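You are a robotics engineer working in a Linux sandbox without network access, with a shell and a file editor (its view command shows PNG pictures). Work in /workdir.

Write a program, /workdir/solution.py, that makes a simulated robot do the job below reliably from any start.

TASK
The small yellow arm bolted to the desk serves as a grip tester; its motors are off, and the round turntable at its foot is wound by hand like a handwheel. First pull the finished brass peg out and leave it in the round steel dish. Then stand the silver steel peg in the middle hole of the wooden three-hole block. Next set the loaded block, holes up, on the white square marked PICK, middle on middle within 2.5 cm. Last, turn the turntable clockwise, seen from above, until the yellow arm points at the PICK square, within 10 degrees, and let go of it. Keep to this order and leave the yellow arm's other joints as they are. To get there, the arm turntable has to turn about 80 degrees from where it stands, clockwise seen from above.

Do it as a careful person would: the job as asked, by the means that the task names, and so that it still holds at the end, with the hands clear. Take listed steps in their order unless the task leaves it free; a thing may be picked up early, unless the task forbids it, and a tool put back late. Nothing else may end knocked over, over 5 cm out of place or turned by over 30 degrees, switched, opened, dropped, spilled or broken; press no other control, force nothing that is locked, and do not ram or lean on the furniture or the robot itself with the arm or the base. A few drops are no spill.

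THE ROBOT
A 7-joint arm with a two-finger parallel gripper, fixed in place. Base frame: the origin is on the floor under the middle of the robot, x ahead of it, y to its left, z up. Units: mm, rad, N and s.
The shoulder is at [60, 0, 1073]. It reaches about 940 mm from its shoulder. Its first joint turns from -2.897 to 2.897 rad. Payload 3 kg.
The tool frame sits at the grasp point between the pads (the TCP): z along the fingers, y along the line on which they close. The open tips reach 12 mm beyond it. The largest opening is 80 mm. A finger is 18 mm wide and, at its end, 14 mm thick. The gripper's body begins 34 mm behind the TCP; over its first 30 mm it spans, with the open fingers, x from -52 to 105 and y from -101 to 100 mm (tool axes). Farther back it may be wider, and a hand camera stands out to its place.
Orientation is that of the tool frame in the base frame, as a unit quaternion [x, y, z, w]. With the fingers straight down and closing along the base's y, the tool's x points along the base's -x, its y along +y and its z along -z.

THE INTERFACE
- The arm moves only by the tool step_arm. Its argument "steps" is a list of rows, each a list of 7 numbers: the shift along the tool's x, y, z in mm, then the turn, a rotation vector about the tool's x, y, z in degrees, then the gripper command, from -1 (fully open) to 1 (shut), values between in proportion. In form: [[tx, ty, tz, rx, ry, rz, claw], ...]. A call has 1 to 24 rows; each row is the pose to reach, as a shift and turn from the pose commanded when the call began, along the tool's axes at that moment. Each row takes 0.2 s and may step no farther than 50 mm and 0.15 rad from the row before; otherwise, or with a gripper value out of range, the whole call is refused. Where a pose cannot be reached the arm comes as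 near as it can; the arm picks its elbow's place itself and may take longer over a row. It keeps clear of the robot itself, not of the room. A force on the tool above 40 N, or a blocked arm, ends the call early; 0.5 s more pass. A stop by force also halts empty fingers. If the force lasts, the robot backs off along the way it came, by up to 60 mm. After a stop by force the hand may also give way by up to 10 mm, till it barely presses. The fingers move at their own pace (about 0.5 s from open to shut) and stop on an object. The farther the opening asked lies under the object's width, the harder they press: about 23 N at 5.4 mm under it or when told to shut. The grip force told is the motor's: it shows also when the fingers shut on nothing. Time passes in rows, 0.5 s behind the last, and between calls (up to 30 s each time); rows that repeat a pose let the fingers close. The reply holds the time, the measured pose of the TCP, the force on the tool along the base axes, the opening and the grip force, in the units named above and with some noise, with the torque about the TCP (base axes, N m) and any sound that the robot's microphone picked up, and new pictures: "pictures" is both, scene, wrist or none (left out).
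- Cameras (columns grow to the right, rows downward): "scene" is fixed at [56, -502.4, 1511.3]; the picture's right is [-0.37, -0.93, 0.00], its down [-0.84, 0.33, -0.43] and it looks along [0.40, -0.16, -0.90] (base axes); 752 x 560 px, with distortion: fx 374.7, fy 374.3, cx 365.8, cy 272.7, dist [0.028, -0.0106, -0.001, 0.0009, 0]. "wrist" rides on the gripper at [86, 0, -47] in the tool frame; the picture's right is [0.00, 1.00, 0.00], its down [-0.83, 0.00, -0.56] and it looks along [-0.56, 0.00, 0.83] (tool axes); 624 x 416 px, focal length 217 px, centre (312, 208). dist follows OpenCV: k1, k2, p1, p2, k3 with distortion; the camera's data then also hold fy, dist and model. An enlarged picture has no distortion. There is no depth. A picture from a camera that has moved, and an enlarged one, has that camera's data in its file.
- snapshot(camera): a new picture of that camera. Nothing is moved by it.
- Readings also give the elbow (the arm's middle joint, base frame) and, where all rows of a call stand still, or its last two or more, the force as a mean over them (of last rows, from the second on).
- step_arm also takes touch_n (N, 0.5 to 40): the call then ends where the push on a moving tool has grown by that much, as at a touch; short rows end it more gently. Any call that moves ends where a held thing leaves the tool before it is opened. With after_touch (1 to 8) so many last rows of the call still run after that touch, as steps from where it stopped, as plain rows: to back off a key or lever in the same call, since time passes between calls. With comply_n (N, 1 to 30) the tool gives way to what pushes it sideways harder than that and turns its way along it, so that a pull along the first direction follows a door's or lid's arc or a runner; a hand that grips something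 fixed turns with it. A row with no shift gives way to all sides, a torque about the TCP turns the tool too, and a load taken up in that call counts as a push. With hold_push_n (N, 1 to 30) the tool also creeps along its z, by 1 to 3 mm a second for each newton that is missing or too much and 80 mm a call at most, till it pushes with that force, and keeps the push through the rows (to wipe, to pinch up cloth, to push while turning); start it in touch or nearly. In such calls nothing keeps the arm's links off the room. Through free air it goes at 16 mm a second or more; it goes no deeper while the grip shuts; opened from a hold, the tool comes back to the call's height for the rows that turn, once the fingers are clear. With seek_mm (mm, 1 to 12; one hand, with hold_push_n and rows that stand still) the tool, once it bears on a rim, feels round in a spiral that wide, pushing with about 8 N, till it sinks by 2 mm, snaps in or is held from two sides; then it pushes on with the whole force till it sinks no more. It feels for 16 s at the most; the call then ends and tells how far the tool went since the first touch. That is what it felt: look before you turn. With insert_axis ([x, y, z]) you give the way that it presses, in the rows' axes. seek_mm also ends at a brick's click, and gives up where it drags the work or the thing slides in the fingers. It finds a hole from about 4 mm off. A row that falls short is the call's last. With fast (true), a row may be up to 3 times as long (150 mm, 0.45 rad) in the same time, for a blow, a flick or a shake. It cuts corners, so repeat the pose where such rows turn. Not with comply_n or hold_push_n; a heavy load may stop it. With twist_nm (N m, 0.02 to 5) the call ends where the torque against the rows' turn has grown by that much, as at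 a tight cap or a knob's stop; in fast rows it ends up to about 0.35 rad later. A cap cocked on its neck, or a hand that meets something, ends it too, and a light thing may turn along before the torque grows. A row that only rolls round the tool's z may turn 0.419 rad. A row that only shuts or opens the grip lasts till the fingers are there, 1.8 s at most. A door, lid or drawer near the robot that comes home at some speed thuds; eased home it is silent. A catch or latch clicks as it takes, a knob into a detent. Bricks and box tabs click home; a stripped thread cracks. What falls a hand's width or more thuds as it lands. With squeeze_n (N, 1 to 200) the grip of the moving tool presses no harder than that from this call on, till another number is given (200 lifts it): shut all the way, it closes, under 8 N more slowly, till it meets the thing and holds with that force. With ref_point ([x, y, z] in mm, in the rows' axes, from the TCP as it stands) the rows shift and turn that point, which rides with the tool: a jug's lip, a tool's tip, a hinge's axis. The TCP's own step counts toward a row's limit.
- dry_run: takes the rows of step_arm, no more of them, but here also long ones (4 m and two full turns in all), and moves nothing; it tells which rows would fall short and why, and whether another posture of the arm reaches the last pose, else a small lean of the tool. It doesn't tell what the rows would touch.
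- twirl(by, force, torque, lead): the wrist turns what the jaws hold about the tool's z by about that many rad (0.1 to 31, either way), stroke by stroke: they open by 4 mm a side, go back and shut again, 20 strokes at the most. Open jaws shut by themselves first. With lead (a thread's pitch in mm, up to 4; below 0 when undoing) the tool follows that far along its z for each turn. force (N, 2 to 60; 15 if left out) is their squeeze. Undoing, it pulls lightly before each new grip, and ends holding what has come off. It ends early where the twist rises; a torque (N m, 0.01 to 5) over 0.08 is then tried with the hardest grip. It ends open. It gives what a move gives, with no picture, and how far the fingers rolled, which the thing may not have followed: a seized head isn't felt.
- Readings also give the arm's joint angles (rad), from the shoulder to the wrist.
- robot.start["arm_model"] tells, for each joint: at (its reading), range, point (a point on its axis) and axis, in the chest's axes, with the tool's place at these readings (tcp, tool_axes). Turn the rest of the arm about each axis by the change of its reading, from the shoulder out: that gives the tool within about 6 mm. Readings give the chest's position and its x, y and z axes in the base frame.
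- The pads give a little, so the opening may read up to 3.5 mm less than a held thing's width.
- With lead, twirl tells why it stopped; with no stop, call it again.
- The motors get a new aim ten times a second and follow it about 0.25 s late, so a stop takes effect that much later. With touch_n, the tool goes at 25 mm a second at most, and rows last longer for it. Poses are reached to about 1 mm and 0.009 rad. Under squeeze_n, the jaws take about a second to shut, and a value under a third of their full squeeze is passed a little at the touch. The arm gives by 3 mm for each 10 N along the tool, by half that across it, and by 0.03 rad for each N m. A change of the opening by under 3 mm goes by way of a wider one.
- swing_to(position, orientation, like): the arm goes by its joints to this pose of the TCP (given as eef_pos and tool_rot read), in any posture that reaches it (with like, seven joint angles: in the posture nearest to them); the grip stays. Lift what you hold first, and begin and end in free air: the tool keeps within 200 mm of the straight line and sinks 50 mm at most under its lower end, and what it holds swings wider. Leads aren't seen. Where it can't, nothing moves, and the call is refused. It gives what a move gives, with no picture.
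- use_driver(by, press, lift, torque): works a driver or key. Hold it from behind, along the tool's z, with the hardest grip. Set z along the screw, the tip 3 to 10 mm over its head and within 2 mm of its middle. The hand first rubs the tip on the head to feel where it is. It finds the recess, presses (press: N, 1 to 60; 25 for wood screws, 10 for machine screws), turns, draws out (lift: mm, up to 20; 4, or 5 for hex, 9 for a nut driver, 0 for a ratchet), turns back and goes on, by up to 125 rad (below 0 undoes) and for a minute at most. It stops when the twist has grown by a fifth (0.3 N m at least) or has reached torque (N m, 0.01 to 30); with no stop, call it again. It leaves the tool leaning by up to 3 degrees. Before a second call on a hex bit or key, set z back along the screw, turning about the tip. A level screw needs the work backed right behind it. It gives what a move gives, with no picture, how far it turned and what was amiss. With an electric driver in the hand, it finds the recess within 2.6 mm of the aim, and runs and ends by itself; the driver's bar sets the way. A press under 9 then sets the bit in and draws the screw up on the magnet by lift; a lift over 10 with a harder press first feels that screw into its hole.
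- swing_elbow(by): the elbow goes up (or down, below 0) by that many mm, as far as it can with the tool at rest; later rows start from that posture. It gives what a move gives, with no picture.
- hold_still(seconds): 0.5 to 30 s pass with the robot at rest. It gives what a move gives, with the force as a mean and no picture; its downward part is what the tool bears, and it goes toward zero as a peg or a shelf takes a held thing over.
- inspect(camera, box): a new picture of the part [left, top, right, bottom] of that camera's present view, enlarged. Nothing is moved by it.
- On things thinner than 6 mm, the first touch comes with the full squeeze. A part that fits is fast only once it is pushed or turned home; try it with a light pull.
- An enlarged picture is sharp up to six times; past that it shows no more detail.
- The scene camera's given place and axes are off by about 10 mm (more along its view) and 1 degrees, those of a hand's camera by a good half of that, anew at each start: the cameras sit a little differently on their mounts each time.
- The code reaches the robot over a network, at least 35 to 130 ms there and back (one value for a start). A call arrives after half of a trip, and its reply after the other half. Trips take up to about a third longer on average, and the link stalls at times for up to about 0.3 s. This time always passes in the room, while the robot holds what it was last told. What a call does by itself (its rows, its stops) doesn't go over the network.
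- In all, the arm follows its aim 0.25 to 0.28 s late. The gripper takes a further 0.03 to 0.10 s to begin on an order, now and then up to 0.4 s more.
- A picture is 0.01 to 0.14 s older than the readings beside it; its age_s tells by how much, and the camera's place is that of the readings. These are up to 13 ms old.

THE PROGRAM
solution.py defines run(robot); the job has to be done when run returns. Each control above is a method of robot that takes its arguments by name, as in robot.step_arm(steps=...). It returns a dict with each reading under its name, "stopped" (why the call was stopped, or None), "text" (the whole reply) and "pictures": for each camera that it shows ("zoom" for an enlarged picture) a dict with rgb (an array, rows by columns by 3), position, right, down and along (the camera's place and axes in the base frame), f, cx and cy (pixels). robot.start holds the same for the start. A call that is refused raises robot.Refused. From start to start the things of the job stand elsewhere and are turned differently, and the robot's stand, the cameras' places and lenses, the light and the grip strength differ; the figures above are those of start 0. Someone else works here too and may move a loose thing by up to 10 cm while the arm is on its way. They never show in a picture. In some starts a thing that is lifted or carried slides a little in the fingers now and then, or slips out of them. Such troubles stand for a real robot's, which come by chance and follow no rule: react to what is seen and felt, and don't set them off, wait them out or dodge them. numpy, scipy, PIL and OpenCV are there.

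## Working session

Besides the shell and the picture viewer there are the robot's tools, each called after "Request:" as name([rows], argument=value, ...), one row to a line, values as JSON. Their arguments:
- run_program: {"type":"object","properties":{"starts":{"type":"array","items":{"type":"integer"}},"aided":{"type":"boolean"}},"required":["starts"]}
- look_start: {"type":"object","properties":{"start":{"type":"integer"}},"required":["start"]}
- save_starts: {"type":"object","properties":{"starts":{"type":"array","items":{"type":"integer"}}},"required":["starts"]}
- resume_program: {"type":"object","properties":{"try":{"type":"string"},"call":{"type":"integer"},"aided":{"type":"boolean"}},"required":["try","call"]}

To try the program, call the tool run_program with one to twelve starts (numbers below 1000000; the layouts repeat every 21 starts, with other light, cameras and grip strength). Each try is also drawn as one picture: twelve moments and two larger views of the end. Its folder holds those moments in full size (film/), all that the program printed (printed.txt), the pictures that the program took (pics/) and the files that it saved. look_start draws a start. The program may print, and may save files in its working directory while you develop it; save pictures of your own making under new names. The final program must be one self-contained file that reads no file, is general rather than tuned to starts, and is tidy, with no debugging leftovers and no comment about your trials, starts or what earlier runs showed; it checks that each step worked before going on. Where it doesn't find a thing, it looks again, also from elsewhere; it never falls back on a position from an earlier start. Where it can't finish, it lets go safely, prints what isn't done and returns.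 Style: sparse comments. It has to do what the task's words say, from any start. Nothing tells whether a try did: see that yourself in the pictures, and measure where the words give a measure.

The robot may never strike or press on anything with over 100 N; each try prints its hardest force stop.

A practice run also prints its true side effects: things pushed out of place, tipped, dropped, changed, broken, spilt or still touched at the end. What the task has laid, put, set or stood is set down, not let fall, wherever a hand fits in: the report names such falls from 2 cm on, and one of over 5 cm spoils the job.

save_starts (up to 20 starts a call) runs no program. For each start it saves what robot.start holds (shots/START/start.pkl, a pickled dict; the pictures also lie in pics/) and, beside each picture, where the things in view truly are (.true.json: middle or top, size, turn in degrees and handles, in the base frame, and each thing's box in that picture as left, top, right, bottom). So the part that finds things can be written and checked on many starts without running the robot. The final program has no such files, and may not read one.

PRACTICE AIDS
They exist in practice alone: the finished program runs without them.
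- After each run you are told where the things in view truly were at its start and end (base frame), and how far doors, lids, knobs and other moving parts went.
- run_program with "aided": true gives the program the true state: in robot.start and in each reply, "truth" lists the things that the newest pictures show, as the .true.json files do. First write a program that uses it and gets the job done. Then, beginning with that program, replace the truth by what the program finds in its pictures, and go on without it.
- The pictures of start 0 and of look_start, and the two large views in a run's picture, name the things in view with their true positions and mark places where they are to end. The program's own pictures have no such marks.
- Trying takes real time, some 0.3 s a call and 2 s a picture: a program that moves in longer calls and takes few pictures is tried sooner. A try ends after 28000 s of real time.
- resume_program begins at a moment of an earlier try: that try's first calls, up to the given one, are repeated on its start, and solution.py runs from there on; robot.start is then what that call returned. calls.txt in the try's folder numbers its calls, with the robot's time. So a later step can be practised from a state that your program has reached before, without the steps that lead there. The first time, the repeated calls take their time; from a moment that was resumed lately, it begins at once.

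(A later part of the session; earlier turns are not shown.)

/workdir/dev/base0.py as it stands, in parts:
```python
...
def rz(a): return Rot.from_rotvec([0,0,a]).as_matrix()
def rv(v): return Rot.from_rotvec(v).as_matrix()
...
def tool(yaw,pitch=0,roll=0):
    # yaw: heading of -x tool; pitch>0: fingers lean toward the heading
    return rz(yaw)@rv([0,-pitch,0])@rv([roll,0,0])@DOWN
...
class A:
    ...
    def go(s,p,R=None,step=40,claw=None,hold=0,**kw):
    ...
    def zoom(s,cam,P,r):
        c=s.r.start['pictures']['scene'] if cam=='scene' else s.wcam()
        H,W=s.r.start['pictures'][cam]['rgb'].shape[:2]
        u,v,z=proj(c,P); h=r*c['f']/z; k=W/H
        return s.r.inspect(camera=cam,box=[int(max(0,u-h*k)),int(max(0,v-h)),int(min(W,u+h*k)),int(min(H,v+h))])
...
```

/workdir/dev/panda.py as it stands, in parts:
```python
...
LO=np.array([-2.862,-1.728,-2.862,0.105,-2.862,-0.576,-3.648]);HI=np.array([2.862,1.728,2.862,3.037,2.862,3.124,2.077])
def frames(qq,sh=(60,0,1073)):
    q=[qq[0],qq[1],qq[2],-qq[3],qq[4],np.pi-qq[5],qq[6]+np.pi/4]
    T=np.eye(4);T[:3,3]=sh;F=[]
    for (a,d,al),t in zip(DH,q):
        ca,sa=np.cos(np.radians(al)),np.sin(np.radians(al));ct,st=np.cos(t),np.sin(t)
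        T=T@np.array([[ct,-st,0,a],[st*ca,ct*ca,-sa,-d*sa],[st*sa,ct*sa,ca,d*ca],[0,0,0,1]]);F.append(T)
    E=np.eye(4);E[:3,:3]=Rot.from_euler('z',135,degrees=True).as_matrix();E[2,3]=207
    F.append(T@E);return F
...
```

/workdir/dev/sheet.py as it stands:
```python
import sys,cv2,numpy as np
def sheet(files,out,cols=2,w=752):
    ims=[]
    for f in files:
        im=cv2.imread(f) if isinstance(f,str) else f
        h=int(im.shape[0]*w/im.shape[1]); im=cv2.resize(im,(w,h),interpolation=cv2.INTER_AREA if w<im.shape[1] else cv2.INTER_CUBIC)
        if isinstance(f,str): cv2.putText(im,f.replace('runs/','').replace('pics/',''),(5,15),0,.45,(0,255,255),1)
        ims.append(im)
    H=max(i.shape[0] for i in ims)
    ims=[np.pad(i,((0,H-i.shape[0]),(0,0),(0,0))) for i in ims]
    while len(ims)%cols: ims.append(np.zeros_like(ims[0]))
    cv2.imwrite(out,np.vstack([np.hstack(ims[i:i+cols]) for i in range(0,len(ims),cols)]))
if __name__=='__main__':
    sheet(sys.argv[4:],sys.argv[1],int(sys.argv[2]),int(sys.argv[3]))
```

```bash
cd /workdir; cat > dev/plan_tt.py <<'EOF'
import numpy as np,sys
from panda import *
from base0 import tool,rz,rv
from scipy.optimize import least_squares
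def boxpts(lo,hi,n=5):
    g=np.stack(np.meshgrid(*[np.linspace(a,b,max(2,int((b-a)/n)+1)) for a,b in zip(lo,hi)]),-1).reshape(-1,3)
    m=((g==np.array(lo))|(g==np.array(hi))).any(1); return g[m]
def cyl(r,z0,z1,n=10):
    return np.array([[r*np.cos(t),r*np.sin(t),z] for t in np.arange(0,6.28,n/r) for z in np.linspace(z0,z1,int(abs(z1-z0)/n)+2)])
FING=np.vstack([boxpts([-9,-14,-8],[9,14,12],3),boxpts([-10,-26,-36],[10,26,-20],5),boxpts([-9,-20,-20],[9,20,-8],5)])
HAND=np.vstack([boxpts([-22,-101,-64],[22,101,-34],10),boxpts([-32,-101,-100],[32,101,-64],10),boxpts([-52,-18,-90],[-20,18,-38],10),boxpts([70,-17,-80],[118,17,-35],8),boxpts([30,-6,-100],[90,6,-60],10),cyl(45,-100,-160),boxpts([-35,-90,-155],[35,90,-105],12)])
L6=np.vstack([cyl(50,-45,56,12),cyl(45,-82,52,12)[:,[0,2,1]]*[1,-1,1]+[88,0,0]])
L5=np.vstack([cyl(55,-265,-160,15),boxpts([-50,30,-200],[50,125,50],15)])
def sdbox(P,c,h,R=np.eye(3)):
    q=np.abs((P-c)@R)-h; return np.linalg.norm(np.maximum(q,0),axis=1)+np.minimum(q.max(1),0)
def sdcyl(P,r,z0,z1):
    q=np.stack([np.hypot(P[:,0],P[:,1])-r,np.abs(P[:,2]-(z0+z1)/2)-(z1-z0)/2],1);return np.linalg.norm(np.maximum(q,0),axis=1)+np.minimum(q.max(1),0)
RU=rv([0,np.radians(35),0])
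def links(P):
    return np.min([sdbox(P,np.array([0,0,875])+RU@[0,0,75],[18,34,94],RU),sdbox(P,[151,0,998],[83,32,18]),sdbox(P,[216,0,950],[16,38,48])],0)
def foot(P):
    return np.min([sdbox(P,[0,35,862],[32,5,34]),sdbox(P,[0,-35,862],[32,5,34]),sdcyl(P,45,820,828)],0)
def fixed(P): return np.min([sdcyl(P,55,760,820),P[:,2]-766,sdbox(P,[-230,0,793],[25,75,33]),sdbox(P,[-150,220,777],[80,130,17])],0)
def ik(p,R,sh,q0):
    def f(q):
        T=frames(q,sh)[-1]
        return np.r_[T[:3,3]-p,300*Rot.from_matrix(T[:3,:3]@R.T).as_rotvec(),.05*(q-q0)]
    o=least_squares(f,np.clip(q0,LO+1e-3,HI-1e-3),bounds=(LO,HI));return o.x,np.linalg.norm(o.fun[:6])
def evaluate(p,R,th,sh):
    W=p-207*R[:,2];v=np.array(sh)-W;v-=R[:,2]*(v@R[:,2]);v/=np.linalg.norm(v);Wc=W+88*v
    slack=719.3-np.linalg.norm(Wc-sh)
    z6=np.cross(R[:,2],v);R6=np.stack([-v,np.cross(z6,-v),z6],1)
    if R6[:,1]@R[:,2]>0: R6=R6*[1,-1,-1]
    fz=(Wc-sh)/np.linalg.norm(Wc-sh);R5=np.stack([np.cross(R6[:,2],fz),R6[:,2],fz],1)
    A=rz(np.radians(180+th))
    F=FING@R.T+p;H=HAND@R.T+p;L=np.vstack([L6@R6.T+Wc,L5@R5.T+Wc,(L5*[1,-1,1])@R5.T+Wc])
    return dict(slack=slack,fl=links(F@A).min(),ff=fixed(F).min(),fc=foot(F@A).min(),hl=links(H@A).min(),hc=foot(H@A).min(),hf=fixed(H).min(),ll=links(L@A).min())
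def pose(th,yaw,pitch,spin,z=843,r=44,lag=16):
    R=tool(np.radians(yaw),np.radians(pitch))@rz(np.radians(spin))
    ang=np.radians(180+th-44+lag);return np.array([r*np.cos(ang),r*np.sin(ang),z]),R
if __name__=='__main__':
  for sh in ([-890,-130,1073],[-908,13,1073]):
    for th in (80,50,25,0):
        best=[]
        for yaw in range(-60,21,10):
            for pitch in (45,55,65,75,85):
                for spin in range(-180,180,30):
                    p,R=pose(th,yaw,pitch,spin);e=evaluate(p,R,th,sh)
                    best.append((min(e['slack'],e['hl'],e['hc']+8,e['hf'],e['ll'],e['fl']*3,e['ff']*3),yaw,pitch,spin,{k:round(v) for k,v in e.items()}))
        best.sort(key=lambda b:-b[0]);print(sh,th)
        for b in best[:5]: print('  ',round(b[0]),*b[1:])
EOF
cd dev; time python3 plan_tt.py
```

```text
[-890, -130, 1073] 80
   8 0 85 -180 {'slack': 40, 'fl': 12, 'ff': 13, 'fc': -4, 'hl': 8, 'hc': 14, 'hf': 9, 'll': 96}
   5 0 75 150 {'slack': 33, 'fl': 16, 'ff': 6, 'fc': -4, 'hl': 5, 'hc': 10, 'hf': 9, 'll': 76}
   5 -10 85 -150 {'slack': 45, 'fl': 6, 'ff': 7, 'fc': -5, 'hl': 12, 'hc': 10, 'hf': 5, 'll': 116}
   5 0 85 -150 {'slack': 40, 'fl': 10, 'ff': 7, 'fc': -4, 'hl': 8, 'hc': 14, 'hf': 5, 'll': 96}
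   5 0 85 150 {'slack': 40, 'fl': 17, 'ff': 3, 'fc': -4, 'hl': 19, 'hc': 14, 'hf': 5, 'll': 96}
[-890, -130, 1073] 50
   7 -10 75 150 {'slack': 55, 'fl': 17, 'ff': 6, 'fc': -4, 'hl': 11, 'hc': 15, 'hf': 7, 'll': 19}
   2 20 85 -150 {'slack': 55, 'fl': 12, 'ff': 6, 'fc': -3, 'hl': 3, 'hc': 27, 'hf': 2, 'll': 11}
   1 -10 55 30 {'slack': 57, 'fl': 5, 'ff': 4, 'fc': -5, 'hl': 1, 'hc': -2, 'hf': 6, 'll': 2}
   1 0 85 150 {'slack': 52, 'fl': 16, 'ff': 6, 'fc': -3, 'hl': 22, 'hc': 22, 'hf': 1, 'll': 7}
   1 0 85 -150 {'slack': 52, 'fl': 13, 'ff': 7, 'fc': -3, 'hl': 8, 'hc': 21, 'hf': 1, 'll': 7}
[-890, -130, 1073] 25
   3 -50 75 150 {'slack': 9, 'fl': 17, 'ff': 6, 'fc': -5, 'hl': 6, 'hc': 11, 'hf': 3, 'll': 74}
   2 -50 75 -150 {'slack': 9, 'fl': 8, 'ff': 6, 'fc': -5, 'hl': 2, 'hc': 8, 'hf': 8, 'll': 74}
   -2 -40 65 150 {'slack': 33, 'fl': 18, 'ff': 5, 'fc': -5, 'hl': -2, 'hc': 9, 'hf': 6, 'll': 20}
   -3 -50 85 -150 {'slack': 3, 'fl': 12, 'ff': 7, 'fc': -4, 'hl': 8, 'hc': 14, 'hf': -3, 'll': 106}
   -4 -40 75 150 {'slack': 32, 'fl': 17, 'ff': 6, 'fc': -5, 'hl': 10, 'hc': 14, 'hf': -4, 'll': 52}
[-890, -130, 1073] 0
   -2 -50 75 150 {'slack': -2, 'fl': 17, 'ff': 6, 'fc': -3, 'hl': 12, 'hc': 19, 'hf': 3, 'll': 6}
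   -4 -50 75 -150 {'slack': -2, 'fl': 13, 'ff': 6, 'fc': -3, 'hl': -4, 'hc': 14, 'hf': 9, 'll': 6}
   -7 -40 85 -150 {'slack': 18, 'fl': 12, 'ff': 6, 'fc': -3, 'hl': 6, 'hc': 24, 'hf': -7, 'll': 4}
   -8 -50 85 -180 {'slack': -8, 'fl': 12, 'ff': 13, 'fc': -1, 'hl': -5, 'hc': 22, 'hf': 4, 'll': 30}
   -8 -50 65 -120 {'slack': 1, 'fl': 12, 'ff': 3, 'fc': -4, 'hl': -3, 'hc': 6, 'hf': -8, 'll': -8}
[-908, 13, 1073] 80
   8 0 85 -180 {'slack': 25, 'fl': 12, 'ff': 13, 'fc': -4, 'hl': 8, 'hc': 14, 'hf': 9, 'll': 110}
   5 0 75 150 {'slack': 15, 'fl': 16, 'ff': 6, 'fc': -4, 'hl': 5, 'hc': 10, 'hf': 9, 'll': 122}
   5 -10 85 -150 {'slack': 27, 'fl': 6, 'ff': 7, 'fc': -5, 'hl': 12, 'hc': 10, 'hf': 5, 'll': 124}
   5 0 85 -150 {'slack': 25, 'fl': 10, 'ff': 7, 'fc': -4, 'hl': 8, 'hc': 14, 'hf': 5, 'll': 110}
   5 0 85 150 {'slack': 25, 'fl': 17, 'ff': 3, 'fc': -4, 'hl': 19, 'hc': 14, 'hf': 5, 'll': 110}
[-908, 13, 1073] 50
   7 -10 75 150 {'slack': 36, 'fl': 17, 'ff': 6, 'fc': -4, 'hl': 11, 'hc': 15, 'hf': 7, 'll': 17}
   2 0 65 150 {'slack': 39, 'fl': 18, 'ff': 5, 'fc': -3, 'hl': 2, 'hc': 14, 'hf': 10, 'll': 56}
   2 20 85 -150 {'slack': 47, 'fl': 12, 'ff': 6, 'fc': -3, 'hl': 3, 'hc': 27, 'hf': 2, 'll': 36}
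   1 -10 55 30 {'slack': 46, 'fl': 5, 'ff': 4, 'fc': -5, 'hl': 1, 'hc': -2, 'hf': 6, 'll': 34}
   1 0 85 150 {'slack': 39, 'fl': 16, 'ff': 6, 'fc': -3, 'hl': 22, 'hc': 22, 'hf': 1, 'll': 26}
[-908, 13, 1073] 25
   3 -50 75 150 {'slack': 24, 'fl': 17, 'ff': 6, 'fc': -5, 'hl': 6, 'hc': 11, 'hf': 3, 'll': 67}
   2 -50 75 -150 {'slack': 24, 'fl': 8, 'ff': 6, 'fc': -5, 'hl': 2, 'hc': 8, 'hf': 8, 'll': 67}
   0 -60 75 -150 {'slack': 0, 'fl': 4, 'ff': 6, 'fc': -5, 'hl': 1, 'hc': 5, 'hf': 7, 'll': 85}
   0 -60 75 150 {'slack': 0, 'fl': 14, 'ff': 6, 'fc': -5, 'hl': 3, 'hc': 8, 'hf': 10, 'll': 85}
   -1 0 65 150 {'slack': 42, 'fl': 17, 'ff': 5, 'fc': -4, 'hl': -1, 'hc': 22, 'hf': 9, 'll': 8}
[-908, 13, 1073] 0
   3 -50 75 150 {'slack': 16, 'fl': 17, 'ff': 6, 'fc': -3, 'hl': 12, 'hc': 19, 'hf': 3, 'll': 13}
   -4 -50 75 -150 {'slack': 16, 'fl': 13, 'ff': 6, 'fc': -3, 'hl': -4, 'hc': 14, 'hf': 9, 'll': 13}
   -5 -60 65 150 {'slack': -5, 'fl': 18, 'ff': 5, 'fc': -4, 'hl': -2, 'hc': 10, 'hf': 26, 'll': 15}
   -5 -50 85 -180 {'slack': 12, 'fl': 12, 'ff': 13, 'fc': -1, 'hl': -5, 'hc': 22, 'hf': 4, 'll': 36}
   -6 -60 55 30 {'slack': -6, 'fl': 5, 'ff': 4, 'fc': -5, 'hl': 1, 'hc': -2, 'hf': 6, 'll': -3}
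real	0m21.487s
user	0m21.538s
sys	0m0.176s
```

```bash
cd /workdir; cat dev/base0.py > solution.py; cat >> solution.py <<'EOF'
def run(robot):
    a=A(robot)
    T={t['name']:t for t in robot.start['truth']}
    c=np.array(T['arm turntable']['pivot'])*[1,1,0]
    Af=rz(np.radians(260))
    def W(x,y,z): return c+Af@[x,y,z]
    def rep(n):
        tip=a.p+a.R[:,2]*12
        th=[t['now'] for t in a.o['truth'] if t['name']=='arm turntable']
        print('   >>',n,'tip',np.round(Af.T@(tip-c),1),'F',np.round(Af.T@a.o['contact_force'],1),'th',th)
    a.go([600,80,1050],tool(0,0)@rz(-1.5),claw=1)
    R=tool(np.radians(-10),np.radians(80))@rz(np.radians(-180))
    a.go([700,80,1000],tool(0,.8)@rz(-3.0))
    a.go(W(0,-90,880),R)
    for z in (845,875):
        a.go(W(0,-60,z),R); a.go(W(0,-60,z),R)
        a.go(W(0,-38,z),R,step=2,touch_n=2); rep('face %d'%z)
        a.go(W(0,-60,z),R)
    a.go(W(55,-60,845),R); a.go(W(55,-36,845),R,step=2,touch_n=2); rep('beside')
    a.zoom('scene',a.p,170)
    a.go(W(40,-36,845),R,step=1,touch_n=1.5); rep('edge')
    for x in (44,42,40,38,35,32,28):
        a.go(W(x,-36,845),R,step=2,hold=3); rep('push')
    a.zoom('scene',a.p,170)
    a.go(W(45,-36,845),R,hold=3); rep('back')
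    a.go(W(45,-100,845),R,hold=3); rep('back')
EOF
```

```text
(no output)
```

Request:
run_program(starts=[3], aided=true)

```text
start 3: the program ran to its end; ended at 42 s after 25 calls; force stops 1, the hardest at 40 N; side effects: none; picture: runs/005_start3/film.png
truly, at the start (base frame, mm): brass peg middle [521.0, 149.0, 796.0], turned -90.0 degrees; steel parts dish middle [741.0, 302.0, 777.0], turned 10.0 degrees; steel peg middle [540.0, 310.0, 790.0], turned -90.0 degrees; peg hole b top [521.0, 99.0, 766.0], turned -90.0 degrees; peg block middle [521.0, 99.0, 773.0], turned -90.0 degrees; pick sticker top [670.0, 80.0, 760.0], turned -90.0 degrees; arm turntable middle [900.0, 80.0, 852.0], turned to 80.0 degrees (shut 0.0, open 90.0); test cube middle [555.0, -164.0, 772.0], turned -71.0 degrees; test cube middle [563.0, -236.0, 772.0], turned -57.0 degrees; test cube middle [563.0, -92.0, 772.0], turned -85.0 degrees; test cube middle [555.0, -20.0, 772.0], turned -99.0 degrees; cross screwdriver middle [575.0, -380.0, 775.0], turned -86.0 degrees
truly, at the end (base frame, mm): brass peg middle [521.0, 149.0, 796.0], turned -90.0 degrees; steel parts dish middle [741.0, 302.0, 777.0], turned 10.0 degrees; steel peg middle [540.0, 310.0, 790.0], turned -90.0 degrees; peg hole b top [521.0, 99.0, 766.0], turned -90.0 degrees; peg block middle [521.0, 99.0, 773.0], turned -90.0 degrees; pick sticker top [670.0, 80.0, 760.0], turned -90.0 degrees; arm turntable middle [900.0, 80.0, 852.0], turned to 71.6 degrees (shut 0.0, open 90.0); upper arm link middle [884.0, 31.0, 948.0], turned to 35.2 degrees (shut 0.0, open 85.0); left gripper jaw middle [806.0, -116.0, 922.0], slid to 0.0 (shut 0.0, open 21.0); forearm link middle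 [849.0, -74.0, 997.0], turned to 55.3 degrees (shut 0.0, open 120.0); right gripper jaw middle [857.0, -133.0, 922.0], slid to 0.0 (shut 0.0, open 21.0); bench scale tare button middle [864.0, 260.0, 779.0], slid to -0.0 (shut 0.0, open 2.0); arm wrist link middle [832.0, -125.0, 962.0], turned to 90.0 degrees (shut 0.0, open 90.0); test cube middle [555.0, -20.0, 772.0], turned -99.0 degrees; test cube middle [563.0, -92.0, 772.0], turned -85.0 degrees; bench scale middle [950.0, 315.0, 769.0], turned -90.0 degrees
truly, parts that move: arm turntable turns from 0 (shut) to 90 (open) degrees: 80 at the start, 71.6 to 80 on the way, 71.6 at the end; upper arm link turns from 0 (shut) to 85 (open) degrees: 35 at the start, 35 to 35.2 on the way, 35.2 at the end; forearm link turns from 0 (shut) to 120 (open) degrees: 55 at the start, 55 to 55.3 on the way, 55.3 at the end; emergency stop knob slides from 0 (shut) to 7 (open) mm: 0 at the start, 0 to 0 on the way, 0 at the end; left gripper jaw slides from 0 (shut) to 21 (open) mm: 0 at the start, 0 to 0 on the way, 0 at the end; arm wrist link turns from 0 (shut) to 90 (open) degrees: 90 at the start, 90 to 90 on the way, 90 at the end; right gripper jaw slides from 0 (shut) to 21 (open) mm: 0 at the start, 0 to 0 on the way, 0 at the end; bench scale tare button slides from 0 (shut) to 2 (open) mm: -0 at the start, -0 to -0 on the way, -0 at the end
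w 12: the force on the tool changed by as much as was asked; the commanded pose now lies on the row's line, as far along as the tool got [ 0.04  0.9   0.06  1.55 -2.76  0.75 -0.29]
   >> edge tip [ 45.8 -23.6 842.6] F [-0.3 -0.2  1.1] th [80.0]
go [856.9  42.9 845. ] err [-0.71 -1.52  0.3 ] [-0.0026 -0.001  -0.    ] F [0.7, -2.4, -1.8] T [0.0, 0.02, 0.01] w 0.1 None [ 0.04  0.9   0.06  1.55 -2.76  0.74 -0.29]
   >> push tip [ 45.6 -24.6 843.2] F [ 2.2  1.1 -1.8] th [80.0]
go [857.3  44.9 845. ] err [-0.85 -2.59  0.4 ] [-0.0054 -0.0007  0.0002] F [-4.2, -7.7, 2.2] T [-0.02, 0.03, 0.01] w 0.1 None [ 0.04  0.9   0.06  1.55 -2.76  0.74 -0.29]
   >> push tip [ 44.7 -24.6 843.3] F [ 8.3 -2.8  2.2] th [80.0]
go [857.6  46.9 845. ] err [-0.9  -3.96  0.2 ] [-0.0014  0.0033 -0.0073] F [-7.0, -12.5, 0.9] T [-0.08, 0.06, 0.08] w 0.1 None [ 0.04  0.9   0.06  1.54 -2.74  0.74 -0.3 ]
   >> push tip [ 44.1 -24.4 843.1] F [13.5 -4.7  0.9] th [80.0]
go [857.9  48.8 845. ] err [-0.95 -4.93  0.1 ] [-0.0014  0.0005 -0.0045] F [-13.2, -19.2, 3.9] T [-0.19, 0.1, 0.08] w 0.1 None [ 0.04  0.9   0.06  1.54 -2.75  0.74 -0.3 ]
   >> push tip [ 43.1 -24.3 843. ] F [21.2 -9.7  3.9] th [79.9]
go [858.5  51.8 845. ] err [-2.17 -2.18 -0.6 ] [ 0.0006  0.0031 -0.0004] F [-21.4, -23.9, 5.1] T [-0.18, 0.17, 0.02] w 0.1 None [ 0.05  0.9   0.06  1.54 -2.74  0.74 -0.3 ]
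   >> push tip [ 37.5 -25.9 842.3] F [ 27.3 -16.9   5.1] th [76.3]
go [859.   54.7 845. ] err [-3.89 -7.24 -0.6 ] [-0.0051  0.008  -0.0056] F [-6.6, -8.1, 2.7] T [-0.03, 0.05, 0.01] w 0.1 stopped in row 5: the force on the tool passed its limit at 40 N (the readings are from after the stop); the commanded pose is now the measured one [ 0.05  0.9   0.05  1.55 -2.74  0.74 -0.3 ]
   >> push tip [ 39.9 -26.8 842.2] F [ 9.1 -5.1  2.7] th [73.6]
go [859.7  58.7 845. ] err [-3.88 -8.18 -1.  ] [-0.0084  0.0083 -0.0109] F [-20.1, -20.6, 4.3] T [-0.16, 0.13, 0.11] w 0.1 None [ 0.06  0.9   0.05  1.54 -2.72  0.74 -0.32]
   >> push tip [ 36.9 -26.6 841.8] F [ 23.8 -16.2   4.3] th [73.6]
go [856.7  41.9 845. ] err [ 1.67  5.57 -0.8 ] [ 0.0099 -0.002   0.013 ] F [-12.2, -11.9, 2.4] T [-0.08, 0.11, 0.14] w 0.1 None [ 0.05  0.91  0.05  1.53 -2.77  0.74 -0.27]
   >> back tip [ 39.1 -23.5 842.1] F [13.8 -9.9  2.4] th [73.5]
go [793.7  53.  845. ] err [3.49 6.85 0.  ] [ 0.0045 -0.0029  0.0006] F [-0.3, 0.0, 0.1] T [0.02, 0.05, 0.0] w 0.1 None [ 0.09  0.76  0.05  1.82 -2.75  0.88 -0.24]
   >> back tip [ 37.6 -85.9 842.9] F [ 0.1 -0.3  0.1] th [71.6]
```

```bash
cd /workdir; cut -c1-300 runs/005_start3/printed.txt | head -18;  python3 dev/sheet.py dev/a.png 2 752 $(ls runs/005_start3/pics/*zoom*.png | head -4)
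```

```text
go [ 600   80 1050] err [1.1 0.5 0.2] [0.0016 0.0042 0.0043] F [-0.1, 0.0, -0.4] T [0.01, 0.03, 0.06] w 0.1 None [ 0.1   0.02  0.04  2.1   0.    1.03 -1.36]
go [ 700   80 1000] err [-1.  -1.6  1.1] [-0.0051 -0.005  -0.0019] F [0.2, 0.0, -1.0] T [0.02, 0.03, -0.02] w 0.1 None [ 0.17  0.26 -0.2   2.07 -1.67 -0.05 -1.31]
go [811.4  95.6 880. ] err [-0.57  1.17  0.  ] [ 0.0076 -0.0018  0.0033] F [0.3, -0.2, -1.2] T [-0.01, 0.07, -0.01] w 0.1 None [ 0.08  0.73  0.11  1.77 -2.66  0.83 -0.35]
go [840.9  90.4 845. ] err [ 0.39 -0.52  0.3 ] [-0.0057  0.0037 -0.0083] F [-0.1, 0.4, 1.4] T [0.02, 0.02, 0.02] w 0.1 None [ 0.08  0.87  0.1   1.6  -2.67  0.8  -0.37]
go [840.9  90.4 845. ] err [-0.01  0.18 -0.8 ] [ 0.0061 -0.0017  0.002 ] F [0.0, -1.0, -0.8] T [0.03, -0.03, -0.01] w 0.1 None [ 0.08  0.87  0.1   1.61 -2.68  0.8  -0.35]
go [862.6  86.6 845. ] err [-11.48   2.4   -0.7 ] [ 0.0032  0.0001 -0.0006] F [0.1, 0.6, 0.5] T [-0.01, -0.01, -0.03] w 0.1 stopped in row 8: the force on the tool changed by as much as was asked; the commanded pose now lies on the row's line, as far along as the tool got [ 0.08  0.9   0.1   1.56 -2
   >> face 845 tip [-4.000e-01 -3.790e+01  8.422e+02] F [-0.6 -0.   0.5] th [80.0]
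go [840.9  90.4 845. ] err [-0.01 -0.32 -0.1 ] [-0.0056 -0.0035  0.0002] F [-0.2, -0.1, 0.5] T [0.03, 0.02, 0.03] w 0.1 None [ 0.08  0.87  0.09  1.61 -2.68  0.81 -0.35]
go [840.9  90.4 875. ] err [-0.21 -0.32 -0.8 ] [0.0035 0.0013 0.0023] F [-0.6, -0.2, 0.0] T [-0.01, -0.03, -0.02] w 0.1 None [ 0.08  0.81  0.09  1.63 -2.66  0.77 -0.37]
go [840.9  90.4 875. ] err [ 0.49 -0.62  1.2 ] [ 0.0032  0.0001 -0.0006] F [0.0, -0.9, -0.7] T [0.0, 0.0, 0.01] w 0.1 None [ 0.08  0.81  0.09  1.63 -2.66  0.77 -0.37]
go [862.6  86.6 875. ] err [-11.28   2.1   -0.9 ] [-0.0056 -0.0035  0.0002] F [-0.1, -0.2, -0.5] T [-0.01, 0.03, -0.01] w 0.1 stopped in row 7: the force on the tool changed by as much as was asked; the commanded pose now lies on the row's line, as far along as the tool got [ 0.08  0.84  0.09  1.59 
   >> face 875 tip [-1.000e-01 -3.760e+01  8.721e+02] F [ 0.2 -0.1 -0.5] th [80.0]
go [840.9  90.4 875. ] err [0.39 0.48 1.2 ] [-0.0002  0.0089  0.0012] F [0.1, 0.0, -0.1] T [0.01, 0.01, 0.01] w 0.1 None [ 0.08  0.81  0.09  1.63 -2.66  0.75 -0.38]
go [831.4  36.3 845. ] err [-0.66  0.45  0.  ] [ 0.0033 -0.0015  0.0023] F [0.1, 0.8, -0.4] T [-0.02, -0.02, 0.03] w 0.1 None [ 0.03  0.83  0.06  1.68 -2.79  0.8  -0.25]
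go [855.   32.1 845. ] err [ 0.2  -0.79 -0.4 ] [ 0.0033  0.0014 -0.0005] F [0.2, 0.4, -0.8] T [0.0, -0.01, -0.02] w 0.1 None [ 0.02  0.89  0.06  1.56 -2.79  0.74 -0.27]
   >> beside tip [ 55.7 -23.8 842.5] F [-0.4  0.1 -0.8] th [80.0]
go [857.6  46.9 845. ] err [-0.4  -5.76 -0.3 ] [-0.0017 -0.0023 -0.0045] F [-0.2, 0.3, 1.1] T [0.04, 0.0, -0.01] w 0.1 stopped in row 12: the force on the tool changed by as much as was asked; the commanded pose now lies on the row's line, as far along as the tool got [ 0.04  0.9   0.06  1.55 -2.76 
   >> edge tip [ 45.8 -23.6 842.6] F [-0.3 -0.2  1.1] th [80.0]
```

View /workdir/dev/a.png

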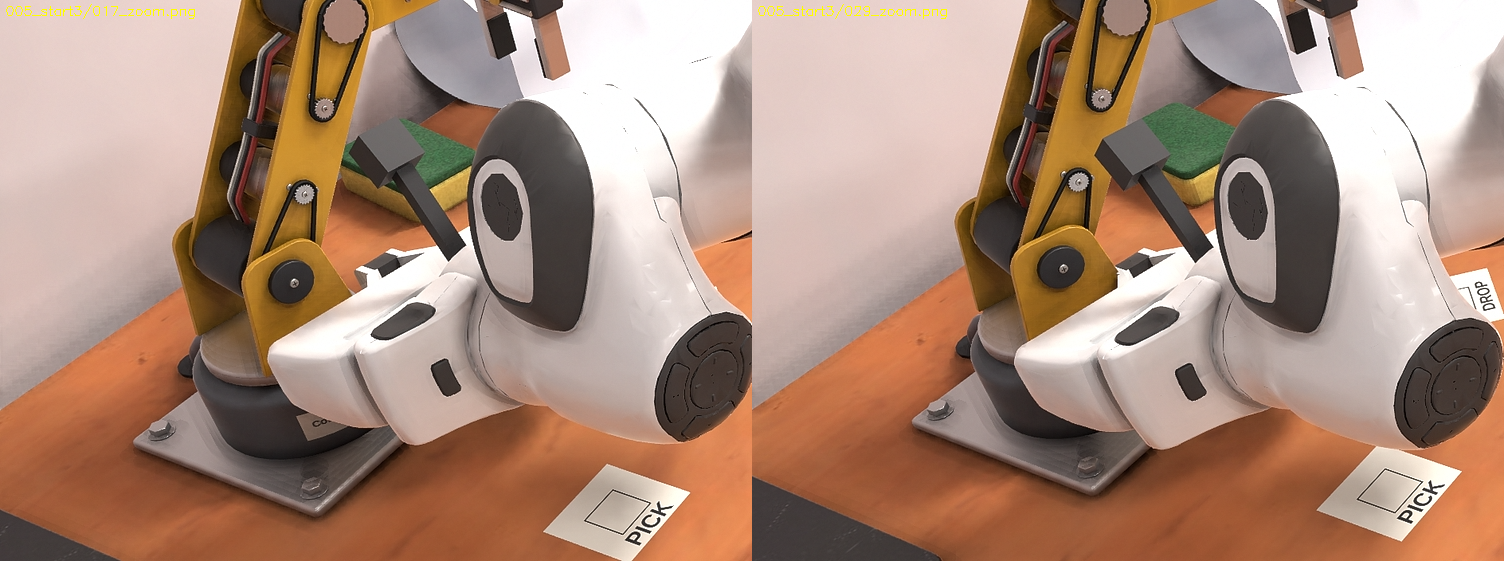

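```bash
cd /workdir/dev; cat > plan2.py <<'EOF'
import numpy as np,sys
from panda import *
from base0 import tool,rz,rv
from plan_tt import boxpts,sdbox,sdcyl
from scipy.optimize import minimize
S5=np.array([[0,55,0,56],[0,75,0,56],[0,0,-220,60],[0,50,-180,50]]+[[x,y,z,27] for x in(-14,14) for y,z in((80,-140),(85,-110),(90,-80),(95,-50))],float)
S6=np.array([[0,0,0,52],[45,0,0,52],[88,35,0,52],[88,-10,0,50]],float)
S7=np.array([[0,0,70,48],[20,40,80,25],[40,20,80,25],[40,60,85,22],[60,40,85,22]],float)
HAND=np.vstack([boxpts([-22,-101,-64],[22,101,-35],10),boxpts([-32,-101,-100],[32,101,-64],14),boxpts([-52,-18,-90],[-20,18,-38],12)])
CAMR=rv([0,-np.radians(34.2),0])
CAM=np.vstack([boxpts([-15,-15,-28],[15,15,0],7)@CAMR.T+[86,0,-47],np.linspace([30,0,-100],[95,0,-62],8)])
F1=np.vstack([boxpts([-9,0,-8],[9,14,12],4),boxpts([-10,8,-36],[10,27,-22],6),boxpts([-9,5,-22],[9,20,-8],6)])
RU=rv([0,np.radians(35),0])
def links(P):
    return np.min([sdbox(P,np.array([0,0,875])+RU@[0,0,75],[18,32,94],RU),sdbox(P,[151,0,998],[83,30,17]),sdbox(P,[216,0,950],[16,36,46])],0)
def foot(P):
    return np.min([sdbox(P,[0,33,860],[32,3.5,32]),sdbox(P,[0,-33,860],[32,3.5,32]),sdcyl(P,45,820,828)],0)
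def fixed(P): return np.min([sdcyl(P,55,760,820),P[:,2]-766,sdbox(P,[-230,0,773],[25,75,13]),sdbox(P,[-230,0,793],[7,7,33]),sdbox(P,[-150,220,777],[80,140,17]),sdbox(P,[-260,250,800],[35,35,43])],0)
def sph(F):
    return np.vstack([np.c_[S[:,:3]@T[:3,:3].T+T[:3,3],S[:,3]] for S,T in((S5,F[4]),(S6,F[5]),(S7,F[6]))])
def clear(q,w,th,sh):
    F=frames(q,sh);T=F[-1];R=T[:3,:3];p=T[:3,3];A=rz(np.radians(180+th))
    Fi=np.vstack([F1+[0,w/2,0],(F1+[0,w/2,0])*[1,-1,1]])@R.T+p;H=HAND@R.T+p;C=CAM@R.T+p;S=sph(F)
    return dict(fl=links(Fi@A).min(),ff=fixed(Fi).min(),fc=foot(Fi@A).min(),hl=links(H@A).min(),hc=foot(H@A).min(),hf=fixed(H).min(),cl=min(links(C@A).min(),foot(C@A).min()),cf=fixed(C).min(),ll=(links(S[:,:3]@A)-S[:,3]).min(),lf=(fixed(S[:,:3])-S[:,3]).min(),slack=719.3-np.linalg.norm(F[4][:3,3]-sh)),T
def solve(sh,th,mode,q0,w0):
    A=rz(np.radians(180+th))
    def con(x):
        q,w,z=x[:7],x[7]*100,x[8]*100
        T=frames(q,sh)[-1];R=T[:3,:3]
        if mode=='right':
            s=np.sign(R[:,1]@A@[1,0,0]+R[:,1]@A@[0,1,0]);c=[0,s*w/2,6];tgt=[32,-34,z]
        elif mode=='left':
            s=np.sign(R[:,1]@A@[1,0,0]+R[:,1]@A@[0,1,0]);c=[0,-s*(w/2+14),6];tgt=[32,-34,z]
        elif mode=='far':
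            c=[0,0,12];tgt=[26,44,z]
        return (T[:3,3]+R@c-A@tgt)/100
    def ineq(x):
        e,_=clear(x[:7],x[7]*100,th,sh);m=x[9]*100
        return np.array([e['fl']*2-m,e['ff']*2-m,e['fc']+3,e['hl']-m,e['hc']+4-m,e['hf']-m,e['cl']-m,e['cf']-m,e['ll']-m,e['lf']-m,e['slack']*2-m])/100
    o=minimize(lambda x:-x[9],np.r_[q0,w0/100,8.45,0],method='SLSQP',bounds=[(l+.05,h-.05) if i!=2 else(-.1,.1) for i,(l,h) in enumerate(zip(LO,HI))]+[(.3,.8) if mode=='right' else(0,.8),(8.3,8.7),(-1,.3)],constraints=[dict(type='eq',fun=con),dict(type='ineq',fun=ineq)],options=dict(maxiter=60))
    x=o.x;e,T=clear(x[:7],x[7]*100,th,sh);R=T[:3,:3]
    yaw=np.arctan2(R[1,2],R[0,2]);pitch=np.arccos(-R[2,2]);M=tool(yaw,pitch).T@R
    ok=np.abs(con(x)).max()<.01 and ineq(x).min()>-.01
    return (x[9]*100 if ok else -99),f"yaw {np.degrees(yaw):.0f} pitch {np.degrees(pitch):.0f} spin {np.degrees(np.arctan2(M[1,0],M[0,0])):.0f} w {x[7]*100:.0f} z {x[8]*100:.0f} q {np.round(x[:7],1)} "+' '.join(f'{k}{v:.0f}' for k,v in e.items())
if __name__=='__main__':
  rng=np.random.default_rng(0)
  sh=np.array(eval(sys.argv[1]),float)
  for mode,ths in (('right',(3,)),('left',(3,)),('far',(15,25))):
    for th in ths:
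        out=[]
        for k in range(8):
            s=-1 if mode=='far' else 1
            q0=np.array([np.arctan2(-sh[1],-sh[0])+.15*s,1.2,0,.9,-s*rng.uniform(1,2.4),rng.uniform(.6,1.1),rng.uniform(-3.5,2)])
            out.append(solve(sh,th,mode,q0,rng.uniform(30,60) if mode=='right' else 0))
        out.sort(key=lambda b:-b[0]);print(sh,mode,th)
        for b in out[:3]: print('  ',round(b[0]),b[1])
EOF
(timeout 550 python3 plan2.py "[-890,-130,1073]" > o1.txt &  timeout 550 python3 plan2.py "[-908,13,1073]" > o2.txt; wait); cat o1.txt o2.txt
```

```text
[-890. -130. 1073.] right 3
   10 yaw -39 pitch 57 spin -6 w 31 z 865 q [ 0.3  1.3 -0.1  0.7 -1.1  0.8  1.6] fl5 ff32 fc-3 hl10 hc25 hf62 cl90 cf10 ll10 lf76 slack5
   8 yaw -38 pitch 74 spin -125 w 43 z 857 q [ 0.4  1.3 -0.1  0.8 -1.5  0.9 -0.2] fl4 ff19 fc-3 hl22 hc30 hf8 cl8 cf112 ll8 lf54 slack9
   4 yaw -35 pitch 75 spin -37 w 31 z 867 q [ 0.3  1.3 -0.   0.9 -1.7  0.9  1.4] fl2 ff14 fc-3 hl11 hc33 hf4 cl78 cf12 ll4 lf34 slack14
[-890. -130. 1073.] left 3
   19 yaw -49 pitch 64 spin -148 w 71 z 861 q [ 0.3  1.2 -0.   1.  -1.4  1.  -0.5] fl12 ff25 fc-3 hl23 hc26 hf19 cl19 cf114 ll19 lf56 slack29
   17 yaw -48 pitch 69 spin 157 w 0 z 856 q [ 0.4  1.3 -0.1  0.8 -1.3  1.  -1.6] fl9 ff26 fc-3 hl17 hc28 hf35 cl17 cf124 ll29 lf53 slack9
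   15 yaw -45 pitch 77 spin -32 w 10 z 858 q [ 0.3  1.3  0.1  0.9 -1.7  1.1  1.5] fl7 ff29 fc-3 hl15 hc32 hf15 cl82 cf15 ll19 lf32 slack15
[-890. -130. 1073.] far 15
   30 yaw 50 pitch 93 spin 179 w 41 z 859 q [-0.   1.3 -0.1  0.9  2.1  1.1  0.8] fl17 ff29 fc6 hl30 hc45 hf36 cl30 cf118 ll30 lf30 slack15
   27 yaw 52 pitch 85 spin -160 w 1 z 852 q [-0.   1.3 -0.1  0.9  2.   1.1  1.3] fl14 ff19 fc-1 hl31 hc44 hf27 cl54 cf122 ll27 lf50 slack14
   23 yaw 55 pitch 73 spin 120 w 57 z 870 q [-0.1  1.3  0.1  0.9  1.5  0.9  0.1] fl12 ff12 fc8 hl31 hc41 hf23 cl23 cf112 ll23 lf55 slack13
[-890. -130. 1073.] far 25
   4 yaw 54 pitch 91 spin -158 w 9 z 870 q [-0.1  1.5  0.1  0.6  1.8  1.1  1.4] fl3 ff35 fc-1 hl30 hc45 hf34 cl58 cf129 ll4 lf46 slack2
   4 yaw 54 pitch 91 spin -138 w 0 z 870 q [-0.1  1.5  0.1  0.6  1.8  1.1  1.7] fl6 ff34 fc-1 hl18 hc45 hf10 cl79 cf124 ll4 lf46 slack2
   4 yaw 54 pitch 91 spin 40 w 0 z 870 q [-0.1  1.5  0.   0.6  1.9  1.1 -1.5] fl6 ff34 fc-1 hl20 hc45 hf13 cl62 cf5 ll4 lf23 slack2
[-908.   13. 1073.] right 3
   13 yaw -41 pitch 68 spin -112 w 77 z 849 q [ 0.1  1.2  0.   0.8 -1.5  0.8 -0.1] fl6 ff11 fc-3 hl13 hc23 hf13 cl13 cf108 ll13 lf73 slack12
   -2 yaw -24 pitch 37 spin 26 w 74 z 862 q [ 0.1  1.5  0.1  0.3 -0.5  0.8  1.2] fl9 ff29 fc-3 hl-2 hc17 hf68 cl77 cf56 ll-2 lf92 slack2
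   -12 yaw -53 pitch 87 spin -90 w 35 z 870 q [ 0.2  1.6  0.1  0.4 -1.8  1.2  0.4] fl-1 ff1 fc-3 hl19 hc38 hf-12 cl49 cf57 ll75 lf-12 slack1
[-908.   13. 1073.] left 3
   23 yaw -53 pitch 69 spin 151 w 0 z 846 q [ 0.2  1.3 -0.1  0.8 -1.4  0.9 -1.7] fl15 ff16 fc-3 hl23 hc27 hf27 cl23 cf112 ll47 lf39 slack12
   23 yaw -54 pitch 77 spin 160 w 0 z 853 q [ 0.2  1.3 -0.   0.8 -1.6  1.1 -1.4] fl11 ff23 fc-3 hl26 hc33 hf23 cl23 cf115 ll52 lf29 slack11
   19 yaw -47 pitch 68 spin -145 w 57 z 864 q [ 0.1  1.1  0.   1.1 -1.7  0.9 -0.4] fl11 ff26 fc-3 hl24 hc29 hf19 cl19 cf111 ll19 lf47 slack40
[-908.   13. 1073.] far 15
   0 yaw 39 pitch 102 spin -149 w 1 z 870 q [-0.2  1.6 -0.1  0.5  2.2  1.1  1.4] fl6 ff33 fc-1 hl30 hc37 hf4 cl72 cf107 ll0 lf0 slack0
   0 yaw 44 pitch 90 spin -35 w 2 z 870 q [-0.2  1.5  0.1  0.5  1.8  1.  -2.7] fl8 ff32 fc-1 hl29 hc45 hf20 cl81 cf2 ll-0 lf52 slack-0
   0 yaw 44 pitch 90 spin 34 w 14 z 870 q [-0.3  1.5  0.1  0.5  1.7  1.  -1.5] fl1 ff31 fc-1 hl25 hc45 hf20 cl62 cf1 ll-0 lf30 slack-0
[-908.   13. 1073.] far 25
   -18 yaw 31 pitch 106 spin -137 w 40 z 870 q [-0.2  1.6  0.1  0.6  2.2  1.1  1.4] fl-2 ff23 fc-0 hl28 hc23 hf-15 cl74 cf94 ll-18 lf-18 slack1
   -19 yaw 34 pitch 102 spin 90 w 0 z 870 q [-0.2  1.5  0.1  0.6  2.1  1.  -0.8] fl4 ff20 fc-2 hl13 hc26 hf-19 cl55 cf49 ll-19 lf-16 slack1
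   -19 yaw 33 pitch 105 spin 134 w 51 z 870 q [-0.2  1.6 -0.   0.5  2.3  1.1 -0. ] fl13 ff-1 fc-3 hl43 hc21 hf-16 cl32 cf91 ll-19 lf-13 slack0
```

```bash
cd /workdir/dev; cat > plan3.py <<'EOF'
import numpy as np,sys
from plan2 import *
def ik6(p,R,sh,q):
    q=q.copy()
    for it in range(40):
        F=frames(q,sh);T=F[-1]
        e=np.r_[p-T[:3,3],200*Rot.from_matrix(R@T[:3,:3].T).as_rotvec()]
        if np.abs(e).max()<.05: break
        J=np.array([np.r_[np.cross(f[:3,2],T[:3,3]-f[:3,3]),200*f[:3,2]]*s for f,s in zip(F[:7],(1,1,0,-1,1,-1,1))]).T
        d=J.T@np.linalg.solve(J@J.T+np.eye(6)*(4+np.linalg.norm(e)),e);q+=d/max(1,np.abs(d).max()/.3)
    return q,np.linalg.norm(e)
def pose(th,yaw,pitch,spin,w,z,depth=6):
    R=tool(np.radians(yaw),np.radians(pitch))@rz(np.radians(spin));A=rz(np.radians(180+th))
    return A@[32,-34,z]-R@[0,-(w/2+14),depth],R
SH=np.array([[-890,-130,1073],[-908,13,1073],[-840,-130,1073],[-840,-30,1073]],float)
def score(th,yaw,pitch,spin,w,z,Q,verbose=False):
    p,R=pose(th,yaw,pitch,spin,w,z);m=[]
    for i,sh in enumerate(SH):
        q,err=ik6(p,R,sh,Q[i]);e,_=clear(q,w,th,sh)
        if err<1 and verbose: Q[i]=q
        m+=[e['fl']*2,e['ff']*2,(e['fc']+7)*8,e['hl'],e['hc']+4,e['hf'],e['cl'],e['cf'],e['ll'],e['lf'],e['slack']*1.5-err*5]
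        if verbose: print('     ',sh[:2],np.round(q,2),round(err,1),' '.join(f'{k}{v:.0f}' for k,v in e.items()))
    m=np.array(m);return -5*np.log(np.exp(-np.clip(m,-100,100)/5).sum())
if __name__=='__main__':
    w=float(sys.argv[1]);z=float(sys.argv[2])
    Q=[np.array([.3,1.2,0,.9,-1.4,1,-1.4]) for s in SH];x=np.array([-50,69,165.])
    for th in (2,15,30,45,60,80):
        x0=x.copy()
        o=minimize(lambda x:-score(th,*x,w,z,Q)+.002*((x-x0)[1:]**2).sum(),x,method='Nelder-Mead',options=dict(initial_simplex=np.vstack([x,x+np.diag([12,6,15])]),maxfev=120));x=o.x
        print(th,np.round(x),round(-o.fun,1));score(th,*x,w,z,Q,True)
EOF
(timeout 550 python3 plan3.py 0 850 > o1.txt &  timeout 550 python3 plan3.py 30 850 > o2.txt; wait); cat o1.txt; grep -v '\[-840' o2.txt
```

```text
2 [-47.  75. 158.] 4.6
      [-890. -130.] [ 0.35  1.33  0.    0.77 -1.54  1.1  -1.48] 0.0 fl12 ff20 fc-3 hl20 hc32 hf24 cl21 cf115 ll25 lf26 slack8
      [-908.   13.] [ 0.15  1.21  0.    0.97 -1.71  0.93 -1.37] 0.0 fl12 ff20 fc-3 hl20 hc32 hf24 cl21 cf115 ll22 lf26 slack22
      [-840. -130.] [ 0.38  1.08  0.    1.19 -1.61  1.12 -1.28] 0.0 fl12 ff20 fc-3 hl20 hc32 hf24 cl21 cf115 ll20 lf26 slack47
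      [-840.  -30.] [ 0.23  0.98  0.    1.37 -1.76  1.03 -1.18] 0.0 fl12 ff20 fc-3 hl20 hc32 hf24 cl21 cf115 ll17 lf26 slack72
15 [-48.  74. 158.] 9.4
      [-890. -130.] [ 0.35  1.27  0.    0.86 -1.53  1.1  -1.46] 0.0 fl13 ff20 fc-3 hl32 hc31 hf23 cl21 cf116 ll71 lf32 slack14
      [-908.   13.] [ 0.14  1.18  0.    1.02 -1.7   0.93 -1.38] 0.0 fl13 ff20 fc-3 hl32 hc31 hf23 cl21 cf116 ll68 lf32 slack27
      [-840. -130.] [ 0.37  1.05  0.    1.24 -1.6   1.12 -1.28] 0.0 fl13 ff20 fc-3 hl32 hc31 hf23 cl21 cf116 ll65 lf32 slack53
      [-840.  -30.] [ 0.23  0.96  0.    1.41 -1.74  1.02 -1.19] 0.0 fl13 ff20 fc-3 hl32 hc31 hf23 cl21 cf116 ll62 lf32 slack77
30 [-50.  75. 159.] 10.5
      [-890. -130.] [ 0.35  1.26  0.    0.88 -1.53  1.14 -1.41] 0.0 fl15 ff20 fc-2 hl36 hc31 hf25 cl22 cf115 ll90 lf29 slack15
      [-908.   13.] [ 0.14  1.17  0.    1.04 -1.69  0.97 -1.33] 0.0 fl15 ff20 fc-2 hl36 hc31 hf25 cl22 cf115 ll90 lf29 slack29
      [-840. -130.] [ 0.37  1.05  0.    1.25 -1.59  1.16 -1.24] 0.0 fl15 ff20 fc-2 hl36 hc31 hf25 cl22 cf115 ll90 lf29 slack54
      [-840.  -30.] [ 0.22  0.96  0.    1.42 -1.73  1.06 -1.15] 0.0 fl15 ff20 fc-2 hl36 hc31 hf25 cl22 cf115 ll90 lf29 slack79
45 [-37.  81. 173.] 14.4
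      [-890. -130.] [ 0.29  1.12  0.    1.16 -1.88  0.99 -0.94] 0.0 fl16 ff20 fc-1 hl40 hc34 hf27 cl27 cf108 ll96 lf31 slack43
      [-908.   13.] [ 0.08  1.1   0.    1.2  -2.08  0.85 -0.85] 0.0 fl16 ff20 fc-1 hl40 hc34 hf27 cl27 cf108 ll96 lf33 slack47
      [-840. -130.] [ 0.32  0.97  0.    1.44 -1.93  1.05 -0.81] 0.0 fl16 ff20 fc-1 hl40 hc34 hf27 cl27 cf108 ll96 lf33 slack83
      [-840.  -30.] [ 0.17  0.9   0.    1.55 -2.1   0.98 -0.72] 0.0 fl16 ff20 fc-1 hl40 hc34 hf27 cl27 cf108 ll96 lf33 slack102
60 [-31.  81. 184.] 15.8
      [-890. -130.] [ 0.25  1.09  0.    1.23 -2.03  0.91 -0.66] 0.1 fl18 ff19 fc-1 hl37 hc32 hf28 cl31 cf111 ll97 lf32 slack51
      [-908.   13.] [ 0.04  1.08  0.    1.22 -2.24  0.77 -0.56] 0.1 fl18 ff19 fc-1 hl37 hc32 hf28 cl31 cf111 ll97 lf32 slack50
      [-840. -130.] [ 0.28  0.94  0.    1.5  -2.09  0.98 -0.54] 0.1 fl18 ff19 fc-1 hl37 hc32 hf28 cl31 cf111 ll97 lf32 slack93
      [-840.  -30.] [ 0.12  0.89  0.    1.58 -2.26  0.92 -0.44] 0.1 fl18 ff19 fc-1 hl37 hc32 hf28 cl31 cf111 ll97 lf32 slack108
80 [-10.  76. 178.] 10.8
      [-890. -130.] [ 0.13  1.04  0.    1.22 -2.51  0.52 -0.51] 0.0 fl17 ff20 fc-0 hl36 hc32 hf30 cl21 cf118 ll93 lf24 slack50
      [-908.   13.] [-0.06  1.11  0.    1.07 -2.83  0.38 -0.29] 0.0 fl17 ff20 fc-0 hl36 hc32 hf30 cl21 cf118 ll93 lf24 slack33
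      [-840. -130.] [ 0.15  0.88  0.    1.52 -2.59  0.65 -0.4 ] 0.0 fl17 ff20 fc-0 hl36 hc32 hf30 cl21 cf118 ll93 lf24 slack96
      [-840.  -30.] [ 0.01  0.86  0.    1.54 -2.82  0.61 -0.25] 0.1 fl17 ff20 fc-0 hl36 hc32 hf30 cl21 cf118 ll93 lf24 slack101
2 [-50.  78. 157.] 0.6
      [-890. -130.] [ 0.36  1.3   0.    0.82 -1.55  1.18 -1.47] 0.0 fl13 ff21 fc-3 hl10 hc33 hf23 cl17 cf117 ll31 lf23 slack11
      [-908.   13.] [ 0.16  1.18  0.    1.02 -1.71  1.01 -1.37] 0.0 fl13 ff21 fc-3 hl10 hc33 hf23 cl17 cf117 ll29 lf23 slack27
15 [-53.  77. 156.] 8.0
      [-890. -130.] [ 0.36  1.28  0.    0.85 -1.52  1.21 -1.47] 0.0 fl14 ff21 fc-3 hl28 hc32 hf23 cl20 cf118 ll84 lf26 slack13
      [-908.   13.] [ 0.16  1.17  0.    1.04 -1.68  1.04 -1.38] 0.0 fl14 ff21 fc-3 hl28 hc32 hf23 cl20 cf118 ll81 lf26 slack29
30 [-54.  77. 160.] 10.1
      [-890. -130.] [ 0.36  1.25  0.    0.9  -1.52  1.23 -1.37] 0.0 fl15 ff20 fc-2 hl37 hc32 hf27 cl21 cf117 ll92 lf25 slack17
      [-908.   13.] [ 0.15  1.16  0.    1.07 -1.68  1.06 -1.29] 0.0 fl15 ff20 fc-2 hl37 hc32 hf27 cl21 cf117 ll92 lf25 slack32
45 [-41.  81. 172.] 15.2
      [-890. -130.] [ 0.3   1.11  0.    1.19 -1.84  1.07 -0.95] 0.0 fl17 ff20 fc-1 hl40 hc35 hf27 cl29 cf109 ll98 lf33 slack47
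      [-908.   13.] [ 0.08  1.08  0.    1.24 -2.03  0.92 -0.86] 0.0 fl17 ff20 fc-1 hl40 hc35 hf27 cl29 cf109 ll98 lf33 slack52
60 [-34.  79. 180.] 13.9
      [-890. -130.] [ 0.24  1.05  0.    1.28 -1.98  0.92 -0.75] 0.0 fl17 ff20 fc-0 hl34 hc29 hf26 cl28 cf109 ll98 lf29 slack58
      [-908.   13.] [ 0.03  1.05  0.    1.26 -2.18  0.78 -0.66] 0.1 fl17 ff20 fc-0 hl34 hc29 hf26 cl28 cf109 ll98 lf29 slack55
80 [  6.  86. 172.] 15.5
      [-890. -130.] [ 0.09  1.05  0.    1.28 -3.18  0.68 -0.11] 0.0 fl15 ff21 fc-2 hl37 hc37 hf30 cl29 cf118 ll100 lf31 slack58
      [-908.   13.] [-0.1   1.12  0.    1.15 -3.49  0.65  0.13] 0.0 fl15 ff21 fc-2 hl37 hc37 hf30 cl29 cf118 ll100 lf31 slack41
```

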